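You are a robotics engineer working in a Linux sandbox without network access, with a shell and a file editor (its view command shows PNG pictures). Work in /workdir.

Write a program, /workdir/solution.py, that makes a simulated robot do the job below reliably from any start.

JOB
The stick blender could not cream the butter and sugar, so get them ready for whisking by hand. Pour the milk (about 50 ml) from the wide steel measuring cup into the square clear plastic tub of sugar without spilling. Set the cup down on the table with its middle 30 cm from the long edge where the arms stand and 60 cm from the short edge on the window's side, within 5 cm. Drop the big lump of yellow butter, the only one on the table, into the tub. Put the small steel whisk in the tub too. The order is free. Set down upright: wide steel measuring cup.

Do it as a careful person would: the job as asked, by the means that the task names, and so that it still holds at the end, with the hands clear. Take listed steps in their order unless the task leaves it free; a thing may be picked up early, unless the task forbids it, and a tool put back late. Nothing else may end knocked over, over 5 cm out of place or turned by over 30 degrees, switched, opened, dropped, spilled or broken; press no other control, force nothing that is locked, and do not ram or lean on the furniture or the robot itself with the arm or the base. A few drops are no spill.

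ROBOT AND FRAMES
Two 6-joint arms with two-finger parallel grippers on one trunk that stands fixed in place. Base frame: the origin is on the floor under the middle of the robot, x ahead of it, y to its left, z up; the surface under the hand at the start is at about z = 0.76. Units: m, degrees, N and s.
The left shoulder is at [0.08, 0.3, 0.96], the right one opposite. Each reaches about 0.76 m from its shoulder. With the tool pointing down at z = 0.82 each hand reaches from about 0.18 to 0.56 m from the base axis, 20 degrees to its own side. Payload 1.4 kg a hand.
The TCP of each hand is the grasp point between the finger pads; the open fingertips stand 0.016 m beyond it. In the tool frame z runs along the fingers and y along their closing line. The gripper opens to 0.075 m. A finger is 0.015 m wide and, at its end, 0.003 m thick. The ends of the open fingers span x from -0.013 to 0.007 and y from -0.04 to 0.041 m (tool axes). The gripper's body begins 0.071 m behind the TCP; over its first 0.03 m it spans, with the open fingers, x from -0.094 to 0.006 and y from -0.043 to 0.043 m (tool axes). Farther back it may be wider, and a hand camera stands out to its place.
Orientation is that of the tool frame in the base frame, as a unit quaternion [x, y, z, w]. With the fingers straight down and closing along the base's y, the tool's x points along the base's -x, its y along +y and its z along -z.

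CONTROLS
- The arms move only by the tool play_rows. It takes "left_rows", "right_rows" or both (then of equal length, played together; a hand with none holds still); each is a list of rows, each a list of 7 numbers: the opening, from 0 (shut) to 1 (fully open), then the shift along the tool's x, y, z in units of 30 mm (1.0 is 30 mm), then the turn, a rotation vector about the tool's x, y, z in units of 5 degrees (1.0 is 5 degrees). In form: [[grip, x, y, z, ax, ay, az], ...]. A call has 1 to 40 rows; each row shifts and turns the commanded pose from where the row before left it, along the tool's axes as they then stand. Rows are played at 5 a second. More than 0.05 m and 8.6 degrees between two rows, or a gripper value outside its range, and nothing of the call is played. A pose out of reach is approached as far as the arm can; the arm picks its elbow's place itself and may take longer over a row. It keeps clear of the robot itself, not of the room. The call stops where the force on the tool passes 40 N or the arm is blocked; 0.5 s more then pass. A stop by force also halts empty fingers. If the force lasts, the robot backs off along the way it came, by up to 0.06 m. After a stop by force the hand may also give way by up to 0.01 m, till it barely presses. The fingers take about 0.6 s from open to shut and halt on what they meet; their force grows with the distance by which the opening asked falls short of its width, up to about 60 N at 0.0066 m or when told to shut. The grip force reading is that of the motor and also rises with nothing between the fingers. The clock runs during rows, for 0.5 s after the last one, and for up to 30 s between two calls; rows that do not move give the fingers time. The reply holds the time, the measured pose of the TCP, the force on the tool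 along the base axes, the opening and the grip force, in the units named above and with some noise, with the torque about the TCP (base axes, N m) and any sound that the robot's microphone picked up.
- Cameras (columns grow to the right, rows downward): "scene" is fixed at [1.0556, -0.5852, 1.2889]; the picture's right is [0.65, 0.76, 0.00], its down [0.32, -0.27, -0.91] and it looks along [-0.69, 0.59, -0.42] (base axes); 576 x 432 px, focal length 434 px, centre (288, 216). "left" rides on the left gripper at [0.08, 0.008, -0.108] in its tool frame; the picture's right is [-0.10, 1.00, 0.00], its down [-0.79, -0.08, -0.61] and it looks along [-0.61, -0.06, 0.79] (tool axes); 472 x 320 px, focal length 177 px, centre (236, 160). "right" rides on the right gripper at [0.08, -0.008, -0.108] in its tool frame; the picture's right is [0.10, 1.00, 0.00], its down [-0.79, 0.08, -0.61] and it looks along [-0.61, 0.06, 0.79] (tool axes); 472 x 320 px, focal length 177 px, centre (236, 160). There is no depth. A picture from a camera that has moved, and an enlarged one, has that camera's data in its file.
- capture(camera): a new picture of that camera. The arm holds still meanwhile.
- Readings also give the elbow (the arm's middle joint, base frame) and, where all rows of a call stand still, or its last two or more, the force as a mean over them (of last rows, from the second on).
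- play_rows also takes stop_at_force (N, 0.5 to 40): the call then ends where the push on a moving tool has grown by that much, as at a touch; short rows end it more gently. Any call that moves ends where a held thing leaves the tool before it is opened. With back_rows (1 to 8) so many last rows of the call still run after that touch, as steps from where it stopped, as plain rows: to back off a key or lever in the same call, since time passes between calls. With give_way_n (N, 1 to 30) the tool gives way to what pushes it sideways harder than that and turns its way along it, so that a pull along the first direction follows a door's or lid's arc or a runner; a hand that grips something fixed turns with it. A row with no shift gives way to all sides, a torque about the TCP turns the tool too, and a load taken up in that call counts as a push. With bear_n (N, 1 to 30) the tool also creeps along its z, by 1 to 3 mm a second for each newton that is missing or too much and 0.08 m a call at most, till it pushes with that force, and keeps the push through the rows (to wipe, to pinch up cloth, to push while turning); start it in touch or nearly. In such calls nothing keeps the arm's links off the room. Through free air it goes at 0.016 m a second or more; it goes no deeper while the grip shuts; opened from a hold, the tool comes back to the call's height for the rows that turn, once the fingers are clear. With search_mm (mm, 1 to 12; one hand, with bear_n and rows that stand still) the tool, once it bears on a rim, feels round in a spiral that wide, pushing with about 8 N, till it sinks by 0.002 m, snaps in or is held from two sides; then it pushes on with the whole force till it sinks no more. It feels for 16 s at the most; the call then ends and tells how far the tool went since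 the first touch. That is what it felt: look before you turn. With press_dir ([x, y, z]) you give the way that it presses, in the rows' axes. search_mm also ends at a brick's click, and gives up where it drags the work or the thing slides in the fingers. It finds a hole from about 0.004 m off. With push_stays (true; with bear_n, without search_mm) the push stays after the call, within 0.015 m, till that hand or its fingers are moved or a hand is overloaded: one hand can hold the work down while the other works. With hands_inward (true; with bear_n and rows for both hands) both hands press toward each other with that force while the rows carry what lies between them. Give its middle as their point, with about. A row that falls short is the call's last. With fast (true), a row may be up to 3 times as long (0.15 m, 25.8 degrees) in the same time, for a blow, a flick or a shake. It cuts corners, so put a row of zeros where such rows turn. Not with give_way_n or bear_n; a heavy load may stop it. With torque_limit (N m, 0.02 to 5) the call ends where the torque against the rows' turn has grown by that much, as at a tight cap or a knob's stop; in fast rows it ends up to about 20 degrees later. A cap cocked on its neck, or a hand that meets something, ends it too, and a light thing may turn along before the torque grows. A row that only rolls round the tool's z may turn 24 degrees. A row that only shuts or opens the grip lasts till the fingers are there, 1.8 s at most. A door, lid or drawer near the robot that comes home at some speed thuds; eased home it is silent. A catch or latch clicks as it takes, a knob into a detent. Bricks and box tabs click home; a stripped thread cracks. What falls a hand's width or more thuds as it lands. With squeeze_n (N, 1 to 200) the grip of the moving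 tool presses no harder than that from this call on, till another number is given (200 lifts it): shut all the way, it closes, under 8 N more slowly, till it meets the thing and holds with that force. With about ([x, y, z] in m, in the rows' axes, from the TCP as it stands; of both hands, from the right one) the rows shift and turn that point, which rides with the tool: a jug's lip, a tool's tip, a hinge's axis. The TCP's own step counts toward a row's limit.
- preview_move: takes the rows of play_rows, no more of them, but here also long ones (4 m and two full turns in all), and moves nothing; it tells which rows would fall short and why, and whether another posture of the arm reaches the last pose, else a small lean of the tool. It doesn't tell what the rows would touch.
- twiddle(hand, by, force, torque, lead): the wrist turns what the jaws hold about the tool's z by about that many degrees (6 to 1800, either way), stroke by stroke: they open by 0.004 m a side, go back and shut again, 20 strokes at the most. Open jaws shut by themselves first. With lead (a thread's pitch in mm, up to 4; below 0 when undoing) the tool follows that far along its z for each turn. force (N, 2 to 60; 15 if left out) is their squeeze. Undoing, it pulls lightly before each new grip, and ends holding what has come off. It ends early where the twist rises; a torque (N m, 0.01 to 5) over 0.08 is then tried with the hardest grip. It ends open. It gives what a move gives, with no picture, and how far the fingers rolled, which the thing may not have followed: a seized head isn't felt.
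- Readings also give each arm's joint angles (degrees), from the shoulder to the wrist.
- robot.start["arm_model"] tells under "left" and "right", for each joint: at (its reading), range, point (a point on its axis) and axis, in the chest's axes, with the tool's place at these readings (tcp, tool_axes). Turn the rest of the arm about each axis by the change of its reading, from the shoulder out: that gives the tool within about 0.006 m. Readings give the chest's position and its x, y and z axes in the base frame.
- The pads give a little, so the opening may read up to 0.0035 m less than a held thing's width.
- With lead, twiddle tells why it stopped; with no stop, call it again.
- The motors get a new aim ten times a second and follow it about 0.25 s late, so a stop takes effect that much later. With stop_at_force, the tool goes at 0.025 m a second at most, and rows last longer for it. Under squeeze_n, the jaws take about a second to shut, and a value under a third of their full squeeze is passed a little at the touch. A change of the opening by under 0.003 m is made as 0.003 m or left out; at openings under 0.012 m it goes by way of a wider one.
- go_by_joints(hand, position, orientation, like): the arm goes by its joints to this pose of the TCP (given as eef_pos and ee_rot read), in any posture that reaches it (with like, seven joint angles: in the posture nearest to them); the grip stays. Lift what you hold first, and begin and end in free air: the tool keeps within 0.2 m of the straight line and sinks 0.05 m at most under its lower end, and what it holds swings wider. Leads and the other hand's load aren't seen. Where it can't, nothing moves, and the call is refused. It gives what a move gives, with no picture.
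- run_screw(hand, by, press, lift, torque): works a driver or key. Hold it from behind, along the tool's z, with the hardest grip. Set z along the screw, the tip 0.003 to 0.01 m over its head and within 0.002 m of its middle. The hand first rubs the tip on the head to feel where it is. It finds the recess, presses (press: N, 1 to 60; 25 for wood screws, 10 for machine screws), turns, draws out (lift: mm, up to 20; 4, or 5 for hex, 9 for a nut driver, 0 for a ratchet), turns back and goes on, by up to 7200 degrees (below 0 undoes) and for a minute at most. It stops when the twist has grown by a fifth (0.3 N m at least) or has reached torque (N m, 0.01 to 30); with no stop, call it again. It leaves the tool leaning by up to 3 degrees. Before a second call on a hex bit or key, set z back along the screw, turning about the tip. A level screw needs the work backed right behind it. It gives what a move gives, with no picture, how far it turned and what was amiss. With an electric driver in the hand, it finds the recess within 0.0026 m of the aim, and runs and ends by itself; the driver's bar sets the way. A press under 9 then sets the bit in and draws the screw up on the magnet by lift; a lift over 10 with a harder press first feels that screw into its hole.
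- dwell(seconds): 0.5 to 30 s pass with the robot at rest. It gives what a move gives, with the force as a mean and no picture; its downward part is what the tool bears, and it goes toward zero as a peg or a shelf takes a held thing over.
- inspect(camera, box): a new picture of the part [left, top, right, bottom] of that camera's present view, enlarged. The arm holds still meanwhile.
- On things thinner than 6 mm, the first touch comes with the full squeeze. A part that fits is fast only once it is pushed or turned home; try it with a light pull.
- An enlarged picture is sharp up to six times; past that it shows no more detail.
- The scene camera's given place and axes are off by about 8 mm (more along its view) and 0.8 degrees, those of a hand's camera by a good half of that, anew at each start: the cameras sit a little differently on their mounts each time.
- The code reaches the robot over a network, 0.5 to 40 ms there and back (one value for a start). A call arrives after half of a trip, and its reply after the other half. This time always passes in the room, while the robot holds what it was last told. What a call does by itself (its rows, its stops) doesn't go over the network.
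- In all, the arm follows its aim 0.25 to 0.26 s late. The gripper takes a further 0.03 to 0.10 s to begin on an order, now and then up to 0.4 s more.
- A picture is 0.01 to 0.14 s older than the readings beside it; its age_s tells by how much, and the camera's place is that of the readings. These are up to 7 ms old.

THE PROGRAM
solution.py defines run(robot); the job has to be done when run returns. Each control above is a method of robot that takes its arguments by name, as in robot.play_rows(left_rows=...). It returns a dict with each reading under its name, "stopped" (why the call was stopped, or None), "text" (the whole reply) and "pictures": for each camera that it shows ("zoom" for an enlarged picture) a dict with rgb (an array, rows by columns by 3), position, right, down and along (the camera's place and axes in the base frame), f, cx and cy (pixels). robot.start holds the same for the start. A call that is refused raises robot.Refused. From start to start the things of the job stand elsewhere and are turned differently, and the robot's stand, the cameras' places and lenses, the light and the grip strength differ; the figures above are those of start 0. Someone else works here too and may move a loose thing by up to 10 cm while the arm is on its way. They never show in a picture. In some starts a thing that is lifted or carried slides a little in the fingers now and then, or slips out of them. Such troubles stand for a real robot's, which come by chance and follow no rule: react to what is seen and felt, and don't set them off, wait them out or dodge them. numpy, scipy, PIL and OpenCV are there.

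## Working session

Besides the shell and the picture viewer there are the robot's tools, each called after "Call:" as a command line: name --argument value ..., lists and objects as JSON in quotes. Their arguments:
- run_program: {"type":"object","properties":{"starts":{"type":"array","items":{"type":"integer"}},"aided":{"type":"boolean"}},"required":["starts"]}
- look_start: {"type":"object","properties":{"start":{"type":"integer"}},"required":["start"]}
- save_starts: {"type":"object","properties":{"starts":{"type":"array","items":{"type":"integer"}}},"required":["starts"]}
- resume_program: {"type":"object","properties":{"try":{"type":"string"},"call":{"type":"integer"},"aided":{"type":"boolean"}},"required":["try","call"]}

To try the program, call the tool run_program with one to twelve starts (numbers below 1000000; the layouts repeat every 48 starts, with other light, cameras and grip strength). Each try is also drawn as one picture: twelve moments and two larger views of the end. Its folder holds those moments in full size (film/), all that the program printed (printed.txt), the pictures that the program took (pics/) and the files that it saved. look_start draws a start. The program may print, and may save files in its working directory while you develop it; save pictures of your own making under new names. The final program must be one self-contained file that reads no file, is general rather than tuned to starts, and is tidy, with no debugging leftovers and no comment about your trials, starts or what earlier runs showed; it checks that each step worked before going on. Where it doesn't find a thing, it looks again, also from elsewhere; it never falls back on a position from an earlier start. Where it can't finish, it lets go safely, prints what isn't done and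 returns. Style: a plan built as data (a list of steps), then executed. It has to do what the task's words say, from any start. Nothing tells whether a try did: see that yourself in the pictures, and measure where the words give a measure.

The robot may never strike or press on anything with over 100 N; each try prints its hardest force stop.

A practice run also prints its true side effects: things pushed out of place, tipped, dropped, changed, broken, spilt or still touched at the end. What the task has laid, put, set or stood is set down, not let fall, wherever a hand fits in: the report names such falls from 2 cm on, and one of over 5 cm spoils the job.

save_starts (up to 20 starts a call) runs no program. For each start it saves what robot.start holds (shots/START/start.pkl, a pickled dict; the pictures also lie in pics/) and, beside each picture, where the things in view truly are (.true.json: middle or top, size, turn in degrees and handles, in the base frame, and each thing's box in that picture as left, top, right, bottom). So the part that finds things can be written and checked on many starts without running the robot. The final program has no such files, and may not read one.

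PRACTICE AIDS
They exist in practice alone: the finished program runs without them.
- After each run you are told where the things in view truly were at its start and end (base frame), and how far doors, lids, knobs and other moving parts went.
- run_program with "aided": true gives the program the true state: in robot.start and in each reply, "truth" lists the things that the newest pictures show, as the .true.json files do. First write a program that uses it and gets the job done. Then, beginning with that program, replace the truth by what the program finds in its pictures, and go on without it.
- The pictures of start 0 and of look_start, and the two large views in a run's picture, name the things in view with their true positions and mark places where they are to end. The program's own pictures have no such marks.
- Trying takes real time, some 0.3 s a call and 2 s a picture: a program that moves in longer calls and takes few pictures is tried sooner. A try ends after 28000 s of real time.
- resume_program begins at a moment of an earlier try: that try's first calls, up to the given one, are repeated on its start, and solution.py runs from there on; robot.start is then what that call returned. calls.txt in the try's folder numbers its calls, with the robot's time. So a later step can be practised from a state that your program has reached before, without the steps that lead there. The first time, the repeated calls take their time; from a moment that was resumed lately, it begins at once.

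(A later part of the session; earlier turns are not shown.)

```bash
cd /workdir && wc -l src/*.py dev/*.py | tail -50 && cat dev/build.sh && ls runs
```

```text
   196 src/a_geometry.py
   366 src/b_seeing.py
   297 src/c_planning.py
    94 src/d_motion.py
   496 src/e_job.py
    69 dev/base.py
     6 dev/calls.py
    24 dev/e1.py
    20 dev/e2.py
     8 dev/ed.py
    81 dev/job1.py
    17 dev/kin.py
    52 dev/lib.py
    75 dev/logger.py
    25 dev/map2.py
    14 dev/mont.py
    21 dev/ov.py
    18 dev/rect.py
    76 dev/reg.py
    26 dev/reg2.py
    12 dev/regall.py
    10 dev/show.py
     7 dev/t10.py
     9 dev/t11.py
    16 dev/t12.py
    17 dev/t13.py
    10 dev/t14.py
    11 dev/t15.py
    14 dev/t16.py
    10 dev/t17.py
    20 dev/t18.py
    20 dev/t19.py
    14 dev/t20.py
     7 dev/t21.py
    14 dev/t22.py
     8 dev/t23.py
    18 dev/t24.py
     5 dev/t7.py
    12 dev/t8.py
     8 dev/t9.py
    23 dev/tab.py
    29 dev/tplan.py
    10 dev/tri.py
    36 dev/tri2.py
  2321 total
cd /workdir; cat src/*.py > solution.py; [ "$1" = log ] && cat dev/logger.py >> solution.py; python3 -m py_compile solution.py; wc -l solution.py
003_start3
004_start0
005_start12
006_start0
007_start1
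007_start2
007_start3
007_start4
007_start5
007_start6
007_start7
007_start8
008_start0
008_start1
009_start1
009_start6
```

```bash
cd /workdir && cat src/a_geometry.py src/b_seeing.py
```

```text
"""Butter, milk and whisk into the tub of sugar; the measuring cup onto its place.

Lengths are in metres, angles in degrees, poses are 4x4 matrices in the base frame.
"""
from collections import namedtuple
from contextlib import suppress

import cv2
import numpy as np
from scipy import ndimage
from scipy.spatial.transform import Rotation

TABLE = 0.76
SIDES = ("left", "right")
OTHER = {"left": "right", "right": "left"}
OUTWARD = {"left": 1.0, "right": -1.0}


class Trouble(Exception):
    """A step did not work out."""


# ---------------------------------------------------------------- poses

def shift(x=0.0, y=0.0, z=0.0):
    offset = np.stack(np.broadcast_arrays(x, y, z), -1)
    pose = np.zeros(offset.shape[:-1] + (4, 4)) + np.eye(4)
    pose[..., :3, 3] = offset
    return pose


def turn(axis, degrees):
    angle = np.radians(degrees)
    i, j = {"x": (1, 2), "y": (2, 0), "z": (0, 1)}[axis]
    pose = np.zeros(np.shape(angle) + (4, 4)) + np.eye(4)
    pose[..., i, i] = pose[..., j, j] = np.cos(angle)
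    pose[..., j, i] = np.sin(angle)
    pose[..., i, j] = -np.sin(angle)
    return pose


def on_table(x, y, yaw=0.0):
    return shift(x, y, TABLE) @ turn("z", yaw)


def place_of(pose):
    return pose[..., :3, 3]


def yaw_of(pose):
    return np.degrees(np.arctan2(pose[..., 1, 0], pose[..., 0, 0]))


def apply(pose, points):
    """Points (k, 3) in the frames of poses (..., 4, 4), as base points (..., k, 3)."""
    return np.asarray(points) @ np.swapaxes(pose[..., :3, :3], -1, -2) + pose[..., None, :3, 3]


def inverse(pose):
    return np.linalg.inv(pose)


def wrap(degrees, period=360.0):
    return (degrees + period / 2) % period - period / 2


def gap(a, b):
    """The distance and the angle between two poses."""
    angle = Rotation.from_matrix(a[:3, :3].T @ b[:3, :3]).magnitude()
    return np.linalg.norm(place_of(a) - place_of(b)), np.degrees(angle)


def between(a, b, fractions):
    """Poses on the straight way from a to b."""
    fractions = np.asarray(fractions, float)[:, None]
    spin = Rotation.from_matrix(a[:3, :3].T @ b[:3, :3]).as_rotvec()
    poses = shift(*(place_of(a) + fractions * (place_of(b) - place_of(a))).T)
    poses[:, :3, :3] = a[:3, :3] @ Rotation.from_rotvec(fractions * spin).as_matrix()
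    return poses


def mesh(*axes):
    """All combinations of the values, one flat array for each axis."""
    return [a.ravel() for a in np.meshgrid(*[np.asarray(a, float) for a in axes], indexing="ij")]


def pointing(azimuth, lean):
    """A tool that leans from straight down toward an azimuth, with its camera trailing."""
    return turn("z", azimuth) @ turn("y", 180.0 - np.asarray(lean))


# ---------------------------------------------------------------- the arms

JOINT_LOW = np.array([-140.0, -88.0, -88.0, -88.0, -88.0, -118.0])
JOINT_HIGH = np.array([140.0, 118.0, 85.0, 88.0, 88.0, 118.0])
SHOULDER_OUT, UPPER_ARM, FOREARM, FOREARM_UP, WRIST, HAND, HAND_CRANK = (
    0.02, 0.264, 0.245, 0.06, 0.074, 0.1663, 0.044)
FULL_OPENING = 0.075
CAMERA_IN_TOOL = np.array([0.08, 0.0, -0.108])


def arm_base(side):
    return np.array([0.06, 0.3 * OUTWARD[side], 0.96])


def arm_frames(side, joints):
    """The frames of the elbow, the forearm's end, the wrist and the tool."""
    q = np.moveaxis(np.asarray(joints, float), -1, 0)
    elbow = (shift(*arm_base(side)) @ turn("z", q[0]) @ shift(x=SHOULDER_OUT)
             @ turn("y", q[1]) @ shift(z=UPPER_ARM))
    forearm = elbow @ turn("y", q[2]) @ shift(FOREARM, 0, FOREARM_UP)
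    wrist = forearm @ turn("y", q[3]) @ shift(x=WRIST)
    tool = wrist @ turn("z", q[4]) @ turn("x", q[5]) @ shift(HAND, 0, -HAND_CRANK) @ turn("y", 90)
    return elbow, forearm, wrist, tool


def joints_for(side, tool):
    """The joint angles for tool poses, and by how many degrees they keep off their limits."""
    x, y, z = (tool[..., :3, k] for k in range(3))
    wrist = place_of(tool) - HAND * z - HAND_CRANK * x - arm_base(side)
    swing = np.arctan2(wrist[..., 1], wrist[..., 0])
    c, s = np.cos(swing), np.sin(swing)
    pitch = np.arctan2(-z[..., 2], c * z[..., 0] + s * z[..., 1])
    pitch = np.where(pitch < -np.pi / 2, pitch + 2 * np.pi, pitch)
    sideways = np.arcsin(np.clip(c * z[..., 1] - s * z[..., 0], -1, 1))
    up = np.stack([c * np.sin(pitch), s * np.sin(pitch), np.cos(pitch)], -1)
    roll = np.arctan2((up * y).sum(-1), -(up * x).sum(-1))
    out = np.hypot(wrist[..., 0], wrist[..., 1]) - SHOULDER_OUT - WRIST * np.cos(pitch)
    height = wrist[..., 2] + WRIST * np.sin(pitch)
    reach, lower = np.hypot(out, height), np.hypot(FOREARM, FOREARM_UP)
    bend = np.arccos(np.clip((reach**2 - UPPER_ARM**2 - lower**2) / (2 * UPPER_ARM * lower), -1, 1))
    shoulder = np.arctan2(out, height) - np.arctan2(lower * np.sin(bend), UPPER_ARM + lower * np.cos(bend))
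    elbow = bend - np.arctan2(FOREARM, FOREARM_UP)
    joints = np.degrees(np.stack([swing, shoulder, elbow, pitch - shoulder - elbow, sideways, roll], -1))
    stretch = np.degrees(bend) - 22 - 1000 * np.maximum(0, reach - UPPER_ARM - lower)
    spare = np.minimum(joints - JOINT_LOW, JOINT_HIGH - joints)
    spare[..., 4] -= 12
    return joints, np.minimum(spare.min(-1), stretch)


def hand_balls(opening):
    """The hand as balls (x, y, z, radius) in the tool frame; the first four are the finger ends."""
    finger = [(-0.003, 0.002, 0.009, 0.007), (-0.006, 0.003, -0.005, 0.010), (-0.004, 0.006, -0.022, 0.010),
              (-0.024, 0.006, -0.016, 0.010), (-0.006, 0.011, -0.043, 0.015), (-0.034, 0.011, -0.038, 0.015),
              (-0.060, 0.011, -0.044, 0.015), (-0.087, 0.011, -0.056, 0.015)]
    balls = [(x, sign * (opening / 2 + y), z, r) for x, y, z, r in finger for sign in (1, -1)]
    balls += [(x, y, -0.073, 0.02) for x in (-0.01, -0.045, -0.082) for y in (-0.028, 0.028)]
    balls += [(-0.044, 0, -0.11, 0.035), (-0.044, 0, -0.166, 0.04), (-0.085, 0, -0.1, 0.02),
              (0.087, 0, -0.117, 0.02), (0.02, 0, -0.12, 0.008), (0.05, 0, -0.12, 0.008)]
    return np.array(balls)


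def arm_balls(side, joints, opening):
    """The centres (..., k, 3) and radii (k) of the balls that cover hand, wrist and forearm."""
    elbow, forearm, wrist, tool = arm_frames(side, joints)
    hand = hand_balls(opening)
    links = [place_of(wrist @ shift(z=0.055))]
    links += [place_of(forearm) + f * (place_of(elbow) - place_of(forearm)) for f in (0, 0.3, 0.6, 1)]
    centres = np.concatenate([apply(tool, hand[:, :3]), np.stack(links, -2)], -2)
    return centres, np.r_[hand[:, 3], 0.043, 0.05, 0.04, 0.04, 0.055]


# ---------------------------------------------------------------- the things
# Each has its origin on the table. The cup's x runs toward its handle, the whisk's
# toward its wires and the butter's along its broad faces.

CUP_RADIUS, CUP_HEIGHT = 0.029, 0.040
SLEEVE_FOOT, SLEEVE_TOP = np.array([0.040, 0, 0.053]), np.array([0.067, 0, 0.095])
TUB_HALF, TUB_FOOT_HALF, TUB_CORNER, TUB_HEIGHT, SUGAR_HEIGHT = 0.064, 0.048, 0.026, 0.142, 0.025
WHISK_END, WHISK_NECK, WHISK_BULB = (np.array(p) for p in (
    [-0.111, 0, 0.008], [-0.017, 0, 0.015], [0.085, 0, 0.023]))


def ball_chain(a, b, first, last, count):
    return np.linspace(np.r_[a, first], np.r_[b, last], count)


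BALLS = {
    "cup": np.vstack([[(0.014 * np.cos(a), 0.014 * np.sin(a), z, 0.016)
                       for a in np.arange(6) * np.pi / 3 for z in (0.013, 0.028)],
                      ball_chain(SLEEVE_FOOT, SLEEVE_TOP, 0.008, 0.008, 4)]),
    "butter": np.array([(-0.01, 0, 0.021, 0.023), (0.01, 0, 0.021, 0.023), (0, 0, 0.039, 0.021)]),
    "whisk": np.vstack([ball_chain(WHISK_END, WHISK_NECK, 0.008, 0.008, 6),
                        ball_chain(WHISK_NECK, WHISK_BULB, 0.005, 0.023, 6)[1:]]),
    "leaning whisk": ball_chain(WHISK_END, WHISK_NECK, 0.025, 0.015, 5),
}


def tub_distance(tub, points):
    """From points to the tub's wall."""
    local = (points - place_of(tub)) @ tub[:3, :3]
    height = local[..., 2]
    half = np.interp(height, [0, TUB_HEIGHT - 0.015], [TUB_FOOT_HALF, TUB_HALF - 0.003])
    corner = np.abs(local[..., :2]) - (half - TUB_CORNER)[..., None]
    outside = np.linalg.norm(np.maximum(corner, 0), axis=-1) + np.minimum(corner.max(-1), 0) - TUB_CORNER
    return np.hypot(outside, np.maximum(0, height - TUB_HEIGHT)) - 0.003


# ---------------------------------------------------------------- seeing
# A thing is found by laying its outline and colours over a picture at many poses.

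Sighting = namedtuple("Sighting", "pose score eye look")
Part = namedtuple("Part", "cue weight points along", defaults=[None])


def blurred(image, sigma):
    return cv2.GaussianBlur(image, (0, 0), sigma)


def ramp(values, zero, one):
    return np.clip((values - zero) / (one - zero), 0, 1)


def unit(vectors):
    return vectors / (np.linalg.norm(vectors, axis=-1, keepdims=True) + 1e-9)


class View:
    """A picture with its camera; covers are point sets whose hulls block the view."""

    def __init__(self, picture, covers=()):
        self.rgb = picture["rgb"].astype(np.float32)
        self.eye = np.array(picture["position"], float)
        self.camera = shift(*self.eye)
        self.camera[:3, :3] = Rotation.from_matrix(np.array([picture[k] for k in ("right", "down", "along")]).T).as_matrix()
        self.focal, self.centre = picture["f"], np.array([picture["cx"], picture["cy"]]) - 0.5
        self.size = np.array(self.rgb.shape[1::-1])
        self.free = np.ones(self.rgb.shape[:2], np.float32)
        for points in covers:
            self.cover(points)
        red, green, blue = np.moveaxis(blurred(self.rgb, 0.8) + 4, -1, 0)
        self.brightness = np.maximum(red, blue)
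        self.warmth = (red - blue) / self.brightness
        self.hue = (green - blue) / np.maximum(red - blue, 1)
        self.cached = {}

    def cover(self, points):
        pixels, depth = self.project(points)
        if depth.min() > 0.005:
            cv2.fillConvexPoly(self.free, cv2.convexHull(pixels.astype(np.int32)), 0)

    def project(self, points):
        local = (points - self.eye) @ self.camera[:3, :3]
        return self.centre + self.focal * local[..., :2] / np.maximum(local[..., 2:], 1e-3), local[..., 2]

    def sample(self, image, pixels):
        """An image's values at pixels (..., 2); zero outside."""
        flat = pixels.reshape(-1, 2).astype(np.float32)
        grid = np.resize(flat, (len(flat) // 1000 + 1, 1000, 2))
        values = cv2.remap(image, grid, None, cv2.INTER_LINEAR).reshape(-1, *image.shape[2:])
        return values[:len(flat)].reshape(pixels.shape[:-1] + image.shape[2:])

    def at(self, image, points):
        return self.sample(image, self.project(points)[0])

    def cue(self, name, level):
        """A map of one kind of evidence, at a coarseness of 2**level pixels."""
        if (name, level) not in self.cached:
            self.cached[name, level] = self.compute(name, 2.0**level).astype(np.float32)
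        return self.cached[name, level]

    def compute(self, name, scale):
        if name == "slopes":
            dy, dx = np.gradient(blurred(np.log(self.rgb + 20), 0.6 + 0.4 * scale), axis=(0, 1))
            tensor = np.stack([dy * dy - dx * dx, -2 * dx * dy, dx * dx + dy * dy], -1).mean(-2)
            return tensor * (0.6 + 0.4 * scale) ** 2
        if name in ("edge", "busy"):
            tensor = blurred(self.cue("slopes", int(scale > 2)), 0.6 * scale)
            energy = tensor[..., 2]
            grain = 4 * np.percentile(energy, 25) + 0.012**2
            if name == "busy":
                return energy / (energy + 3 * grain)
            return tensor[..., :2] / ((energy + blurred(energy, 2 * scale)) / 2 + grain)[..., None]
        if name == "sheen":
            blue = blurred(self.rgb[..., 2], 0.6)
            reach = min(60, int(0.032 * self.focal / max(self.eye[2] - TABLE, 0.15)))
            ground = cv2.medianBlur(blue.astype(np.uint8), 2 * reach + 1)
            return blurred(ramp(np.log((blue + 20) / (ground + 20.0)), 0.04, 0.3), 0.5 * scale)
        hue, warmth, brightness = self.hue, self.warmth, self.brightness
        if name == "wood":
            likeness = ramp(hue, 0.0, 0.1) * ramp(hue, 0.6, 0.53) * ramp(warmth, 0.1, 0.22) * ramp(brightness, 55, 80)
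        elif name == "yellow":
            wood = np.clip(np.median(np.r_[0.37, hue[(warmth > 0.3) & (brightness > 70)]]), 0.33, 0.42)
            likeness = ramp(hue, wood + 0.09, wood + 0.17) * ramp(hue, 1.2, 1.05) * ramp(warmth, 0.08, 0.18)
        elif name == "pale":
            likeness = ramp(np.abs(warmth), 0.42, 0.22) * ramp(brightness, 45, 75) * ramp(hue * np.maximum(warmth, 0.01), 0.3, 0.15)
        else:
            likeness = ramp(brightness, 110, 70) * ramp(warmth * brightness, 45, 20)
        return blurred(likeness, 0.5 * scale)


def ring(radius, height, count):
    """Points on a level circle, and its directions there."""
    x, y = np.moveaxis(turn("z", np.arange(count) * 360 / count)[:, :3, :2], -1, 0)
    return radius * x + [0, 0, height], y


def rounded_square(half, height, count):
    """Points on the tub's wall at a height, and its directions there."""
    angle = np.radians(np.arange(count) * 360 / count + 4)
    rays = np.stack([np.cos(angle), np.sin(angle), 0 * angle], -1)
    points = half * rays / (np.abs(rays) ** 5).sum(-1, keepdims=True) ** 0.2
    return points + [0, 0, height], np.cross([0, 0, 1], rays * np.abs(rays) ** 3)


def flanks(eye, centres, along, offsets):
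    """Points beside an axis as each eye (n, 3) sees it: (n, 2k, 3)."""
    sideways = unit(np.cross(along, centres - eye[:, None])) * np.reshape(offsets, (-1, 1))
    return np.concatenate([centres + sideways, centres - sideways], 1)


def silhouette(eye, middle, axes, count):
    """The outline of a rounded block as each eye sees it: offsets from its middle, and directions."""
    ray = unit(middle - eye)[:, None]
    inward = unit(ray @ np.linalg.inv(axes))
    first = unit(np.cross(inward, [0.01, 0.02, 1]))
    cos, sin = ring(1, 0, count)[0].T[:2, :, None]
    normal = cos * first + sin * np.cross(inward, first)
    offsets = normal / np.sqrt(np.abs(normal) + 1e-9) / (np.abs(normal) ** 1.5).sum(-1, keepdims=True) ** (1 / 3)
    return offsets @ axes, np.cross(normal @ np.linalg.inv(axes).T, ray)


def cup_parts(eye):
    up, across, handle = np.array([0, 0, 1.0]), np.array([0, 1.0, 0]), unit(SLEEVE_TOP - SLEEVE_FOOT)
    sleeve = np.linspace(SLEEVE_FOOT, SLEEVE_TOP, 7)[1:-1]
    block = np.array([0.0255 * handle, 0.0072 * across, 0.0038 * np.cross(handle, across)])
    outline, along = silhouette(eye, sleeve[2], block, 16)
    steep = ramp(np.median(unit(eye - CUP_HEIGHT * up)[:, 2]), 0.2, 0.6)
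    foot = turn("z", np.degrees(np.arctan2(eye[:, 1:2], eye[:, :1])) + np.linspace(-60, 60, 7))
    return [Part("edge", 0.6 + 0.3 * steep, *ring(CUP_RADIUS - 0.0003, CUP_HEIGHT, 24)),
            Part("edge", 0.5 - 0.3 * steep, flanks(eye, np.outer([0.01, 0.02, 0.03], up), up, CUP_RADIUS), up),
            Part("edge", 0.25 - 0.2 * steep, (CUP_RADIUS - 0.001) * foot[..., :3, 0], foot[..., :3, 1]),
            Part("edge", 0.6, sleeve[2] + outline, along),
            Part("dark", 0.8, sleeve),
            Part("dark", -0.5, flanks(eye, sleeve, handle, 0.014)),
            Part("pale", 0.6 * steep, ring(0.019, CUP_HEIGHT, 10)[0]),
            Part("pale", -0.4 * steep, ring(0.04, CUP_HEIGHT, 12)[0])]


def whisk_parts(eye):
    axis = unit(WHISK_BULB - WHISK_END)
    handle = np.linspace(WHISK_END, WHISK_NECK, 10)[1:-1]
    wires = np.linspace(WHISK_NECK, WHISK_BULB, 8)[1:]
    spread = np.linspace(0.004, 0.021, 8)[1:]
    fan = np.concatenate([flanks(eye, wires, axis, share * spread) for share in (0.9, 0.35)], 1)
    beside = np.concatenate([flanks(eye, handle[::2], axis, 0.019), flanks(eye, wires, axis, spread + 0.013)], 1)
    ends, outward = np.array([WHISK_END, WHISK_BULB + 0.026 * axis])[:, None], np.array([-axis, axis])[:, None]
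    beyond = flanks(eye, (ends + outward * [[0.008], [0.016]]).reshape(-1, 3), axis, 0.003)
    tip = flanks(eye, (ends - outward * [[0.004], [0.01]]).reshape(-1, 3), axis, [0.002, 0.002, 0.005, 0.013])
    return [Part("edge", 0.5, flanks(eye, handle, axis, 0.006), axis),
            Part("edge", 0.7, fan, fan - (WHISK_NECK - 0.02 * axis)),
            Part("sheen", 0.9, handle), Part("sheen", 0.9, fan), Part("sheen", 0.5, tip),
            Part("sheen", -0.5, flanks(eye, handle, axis, 0.012)), Part("sheen", -0.8, beside), Part("sheen", -0.6, beyond),
            Part("busy", -0.3, beside), Part("wood", 0.6, beside)]


def leaning_whisk_parts(eye):
    axis = unit(WHISK_BULB - WHISK_END)
    handle = np.linspace(WHISK_END, WHISK_NECK, 10)[1:-1]
    wires = np.linspace(WHISK_NECK, WHISK_BULB, 8)[1:]
    fan = np.concatenate([flanks(eye, wires, axis, share * np.linspace(0.006, 0.021, 7)) for share in (0.9, 0.35)], 1)
    return [Part("edge", 0.5, flanks(eye, handle, axis, 0.0065), axis),
            Part("edge", 0.7, fan, fan - (WHISK_NECK - 0.02 * axis))]


def butter_parts(eye, half=(0.027, 0.0165, 0.028)):
    middle = np.array([0, 0, half[2] - 0.001])
    outline, along = silhouette(eye, middle, np.diag(half), 20)
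    return [Part("yellow", 1.4, middle + np.concatenate([0.8 * outline, 0.35 * outline[:, ::4]], 1)),
            Part("yellow", -1.0, middle + 1.25 * outline),
            Part("edge", 0.7, middle + outline, along),
            Part("busy", -0.5, middle + 0.35 * outline[:, ::4])]


def lying_butter_parts(eye):
    return butter_parts(eye, (0.028, 0.027, 0.017))


def tub_parts(eye):
    return [Part("edge", 0.5, *rounded_square(TUB_HALF, 0.130, 32)),
            Part("edge", 0.5, *rounded_square(0.0595, TUB_HEIGHT, 32)),
            Part("sheen", 1.2, rounded_square(0.0615, 0.136, 32)[0]),
            Part("pale", 0.6, np.concatenate([rounded_square(0.036, z, 12)[0] for z in (0.008, 0.022)])),
            Part("wood", 0.4, rounded_square(0.07, 0.0, 12)[0])]


# Parts, the period of the turn, a cue that shows at an anchor point, a ball round it all,
# and the least score that counts.
Look = namedtuple("Look", "parts period cue anchor middle radius least")
LOOKS = {
    "tub": [Look(tub_parts, 90, "pale", (0, 0, 0.02), (0, 0, 0.08), 0.125, 0.5)],
    "butter": [Look(butter_parts, 180, "yellow", (0, 0, 0.027), (0, 0, 0.027), 0.065, 0.7),
               Look(lying_butter_parts, 90, "yellow", (0, 0, 0.017), (0, 0, 0.017), 0.065, 0.7)],
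    "cup": [Look(cup_parts, 360, "dark", (0.053, 0, 0.074), (0.015, 0, 0.045), 0.08, 0.52)],
    "whisk": [Look(whisk_parts, 360, "sheen", (-0.03, 0, 0.014), (0, 0, 0.012), 0.14, 0.55)],
}
LEANING_WHISK = LOOKS["whisk"][0]._replace(parts=leaning_whisk_parts, least=0.4)


def agreement(view, look, poses, tolerance):
    """How well a thing at each of the poses agrees with a picture, from 0 to about 1."""
    local = (inverse(view.camera) @ poses).astype(np.float32)
    eye = inverse(local)[:, :3, 3]
    depth = max(np.median(local[:, 2, 3]), 0.08)
    level = int(np.clip(np.round(np.log2(tolerance * view.focal / depth)), 0, 4))
    total = shown = whole = 0.0
    for part in look.parts(eye):
        points = apply(local, part.points.astype(np.float32))
        flat = points[..., :2] / np.maximum(points[..., 2:], 1e-3)
        pixels = view.centre + view.focal * flat
        seen, values = view.sample(view.free, pixels), view.sample(view.cue(part.cue, level), pixels)
        if part.along is not None:
            along = np.atleast_2d(part.along).astype(np.float32) @ np.swapaxes(local[:, :3, :3], 1, 2)
            dx, dy = np.moveaxis(along[..., :2] - flat * along[..., 2:], -1, 0)
            values = (values[..., 0] * (dx * dx - dy * dy) + values[..., 1] * 2 * dx * dy) / (dx * dx + dy * dy + 1e-12)
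        total = total + part.weight * (values * seen).mean(-1)
        shown, whole = shown + max(part.weight, 0) * seen.mean(-1), whole + max(part.weight, 0)
    return total / np.maximum(0.85 * shown + 0.15 * whole, 0.6 * whole)


def refine(view, look, pose, yaw, swing, rng):
    """The best pose near a given one. It may slide along the line of sight, as the camera's aim is not exact."""
    ray = apply(pose, [look.anchor])[0] - view.eye
    slack = 0.006 + 0.035 * np.hypot(*ray[:2])
    axes = np.vstack([np.linalg.svd(ray[None])[2][1:], unit(ray)])
    mean, scatter = np.zeros(4), np.diag([0.005, 0.005, 0.04 * np.linalg.norm(ray), 5.0]) ** 2
    for tolerance in np.geomspace(0.005, 0.0012, 10):
        trials = np.vstack([mean, rng.multivariate_normal(mean, scatter, 160)])
        poses = shift(*(trials[:, :3] @ axes).T) @ pose @ turn("z", trials[:, 3])
        scores = (agreement(view, look, poses, tolerance) - 0.01 * ((poses[:, 2, 3] - pose[2, 3]) / slack) ** 2
                  - 0.02 * (wrap(yaw_of(poses) - yaw) / swing) ** 2 * (swing < 45))
        best = np.argsort(-scores)[:16]
        scatter = 0.4 * scatter + 0.6 * np.cov(trials[best].T)
        mean = trials[best[:6]].mean(0)
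    return Sighting(poses[best[0]], scores[best[0]], view.eye, look)


def search(view, look, around, radius, swing=180, count=4):
    """Fits of a thing within a radius and a swing of a pose, best first."""
    dx, dy = mesh(*[np.arange(-int(radius / 0.007), int(radius / 0.007) + 1) * 0.007] * 2)
    anchors = apply(around, [look.anchor])[0] + np.c_[dx, dy, 0 * dx][np.hypot(dx, dy) <= radius]
    if radius > 0.06:
        anchors = anchors[(view.at(view.cue(look.cue, 1) * view.free, anchors) > 0.3) & within_reach(anchors)]
    if not len(anchors):
        return []
    steps = min(swing, look.period / 2) // 10
    k, yaw = mesh(np.arange(len(anchors)), yaw_of(around) + 10 * np.arange(-steps, steps + 1))
    poses = shift(*anchors[k.astype(int)].T) @ turn("z", yaw) @ shift(*-np.array(look.anchor))
    scores = np.concatenate([agreement(view, look, some, 0.005) for some in np.array_split(poses, len(poses) // 3000 + 1)])
    rng, fits = np.random.default_rng(0), []
    while len(fits) < count and scores.max() > 0:
        best = poses[np.argmax(scores)]
        fits.append(refine(view, look, best, yaw_of(around), swing, rng))
        same = np.linalg.norm(place_of(poses) - place_of(best), axis=-1) < min(0.025, radius / 2)
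        scores[same & (np.abs(wrap(yaw_of(poses) - yaw_of(best), look.period)) < look.period / 9)] = 0
    return sorted(fits, key=lambda fit: -fit.score)


def grounded(sighting):
    """The pose at which the line of sight puts a thing on the table."""
    ray = apply(sighting.pose, [sighting.look.middle])[0] - sighting.eye
    return shift(*ray * (TABLE - sighting.pose[2, 3]) / min(ray[2], -0.05)) @ sighting.pose


def within_reach(points):
    x, y = points[..., 0], np.abs(points[..., 1])
    return (x > 0.18) & (y < 0.56) & (np.hypot(x - 0.06, y - 0.3) < 0.76)


def gripper_covers(tool, width):
    """The outlines of a hand's fingers and body, as point sets."""
    def box(*sections):
        return np.array([(x, y, z) for xs, ys, z in sections for x in xs for y in ys])

    half = width / 2
    fingers = [box(((-0.012, 0.007), (s * (half - 0.002), s * (half + 0.004)), 0.018),
                   ((-0.094, 0.008), (s * half, s * (half + 0.028)), -0.06)) for s in (1, -1)]
    body = box(((-0.094, 0.008), (-0.05, 0.05), -0.055), ((-0.094, 0.008), (-0.05, 0.05), -0.1))
    return [apply(tool, points) for points in fingers + [body]]


def table_edge(view, inside, outward, span, length):
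    """How far out the table ends, abreast of the camera, searched from a point on it; None if no edge shows."""
    offsets, slants = np.arange(0, span, 0.002), np.radians(np.arange(-8, 8.1, 0.5))
    lengths = np.linspace(-length / 2, length / 2, 50)
    outward = np.array([*outward, 0.0])
    inside, along = np.array([*inside, TABLE]), np.cross([0, 0, 1], outward)
    points = inside + offsets[:, None, None, None] * outward + lengths[:, None] * (along + slants[:, None, None] * outward)
    colour = blurred(np.log(view.rgb + 20), 0.7)
    sides = [points + sign * 0.004 * outward for sign in (1, -1)]
    step = np.linalg.norm(view.at(colour, sides[0]) - view.at(colour, sides[1]), axis=-1)
    seen = np.minimum(view.at(view.free, sides[0]), view.at(view.free, sides[1])) > 0.99
    ranked, count = np.sort(np.where(seen, step, 9), -1), seen.sum(-1)
    strength = np.take_along_axis(ranked, count[..., None] // 4, -1)[..., 0] * (count >= 25)
    profile = strength.max(-1)
    strong = np.flatnonzero(profile > max(0.13, 0.45 * profile.max()))
    if not len(strong):
        return None
    best = strong[0] + np.argmax(profile[strong[0]:strong[0] + 5])
    return inside @ outward + offsets[best] + slants[np.argmax(strength[best])] * (view.eye - inside) @ along


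class Clutter:
    """Whatever else stands on the table: the space through which no picture shows bare wood."""
    CELL, CORNER, SHAPE = 0.01, np.array([0.2, -0.75, TABLE]), (75, 160, 45)

    def __init__(self, views, room):
        cells = self.CORNER + self.CELL * np.moveaxis(np.indices(self.SHAPE), 0, -1)
        votes = 9.0 * (cells[..., 2] > TABLE + 0.27)
        for view in views:
            bare = (view.cue("wood", 0) > 0.7) & (view.warmth > 0.3) & (view.cue("sheen", 0) < 0.4)
            bare &= view.cue("slopes", 0)[..., 2] < 0.075**2
            reach = int(0.013 * view.focal)
            bare = cv2.erode(bare.astype(np.float32), np.ones((2 * reach + 1,) * 2))
            votes += view.at((bare - 0.25) * view.free, cells)
        self.height = np.argmax(votes > 0.1, -1) * self.CELL
        ground = cells[:, :, 2]
        self.height[(ground[..., 0] < room.edge + 0.02) | (room.distance(ground) < 0.05)] = 0
        if "tub" in room.things:
            self.height[np.linalg.norm(ground - place_of(room.things["tub"]), axis=-1) < 0.1] = 0
        self.height = ndimage.grey_opening(self.height, 2)
        solid = (cells[..., 2] - TABLE < self.height[..., None]) & (self.height[..., None] > 0.015)
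        self.field = ndimage.distance_transform_edt(~solid).astype(np.float32) * self.CELL if solid.any() else None

    def distance(self, points):
        if self.field is None:
            return np.inf
        index = np.clip(np.round((points - self.CORNER) / self.CELL).astype(int), 0, np.array(self.SHAPE) - 1)
        return self.field[index[..., 0], index[..., 1], index[..., 2]]


class Eyes:
    """The three cameras."""

    def __init__(self, robot, hands):
        self.robot, self.hands = robot, hands

    def view(self, camera, box=None):
        if box is None:
            picture = self.robot.capture(camera=camera)["pictures"][camera]
        else:
            picture = self.robot.inspect(camera=camera, box=box)["pictures"]["zoom"]
        return View(picture, [cover for hand in self.hands.values() for cover in gripper_covers(hand.tool, hand.width)])

    def enlarge(self, camera, view, point, radius):
        """An enlarged picture of a ball round a point in a view."""
        pixel, depth = view.project(point)
        half = view.size * np.clip(view.focal * radius / max(depth, 0.01) / view.size[1], 0.08, 0.5)
        middle = np.clip(pixel, half, view.size - half)
        return self.view(camera, [int(v) for v in (*(middle - half), *(middle + half))])

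    def sight(self, camera, view, name, around, radius):
        """Where a thing is in a view, if an enlarged picture bears it out; else None."""
        fits = [fit for look in LOOKS[name] for fit in search(view, look, around, radius)]
        for fit in sorted(fits, key=lambda fit: -fit.score)[:2]:
            look = fit.look
            if fit.score > 0.85 * look.least:
                close = self.enlarge(camera, view, apply(fit.pose, [look.middle])[0], look.radius)
                better = search(close, look, grounded(fit), 0.008, 45, 2)
                if better and better[0].score > look.least:
                    return better[0]
        return None
```

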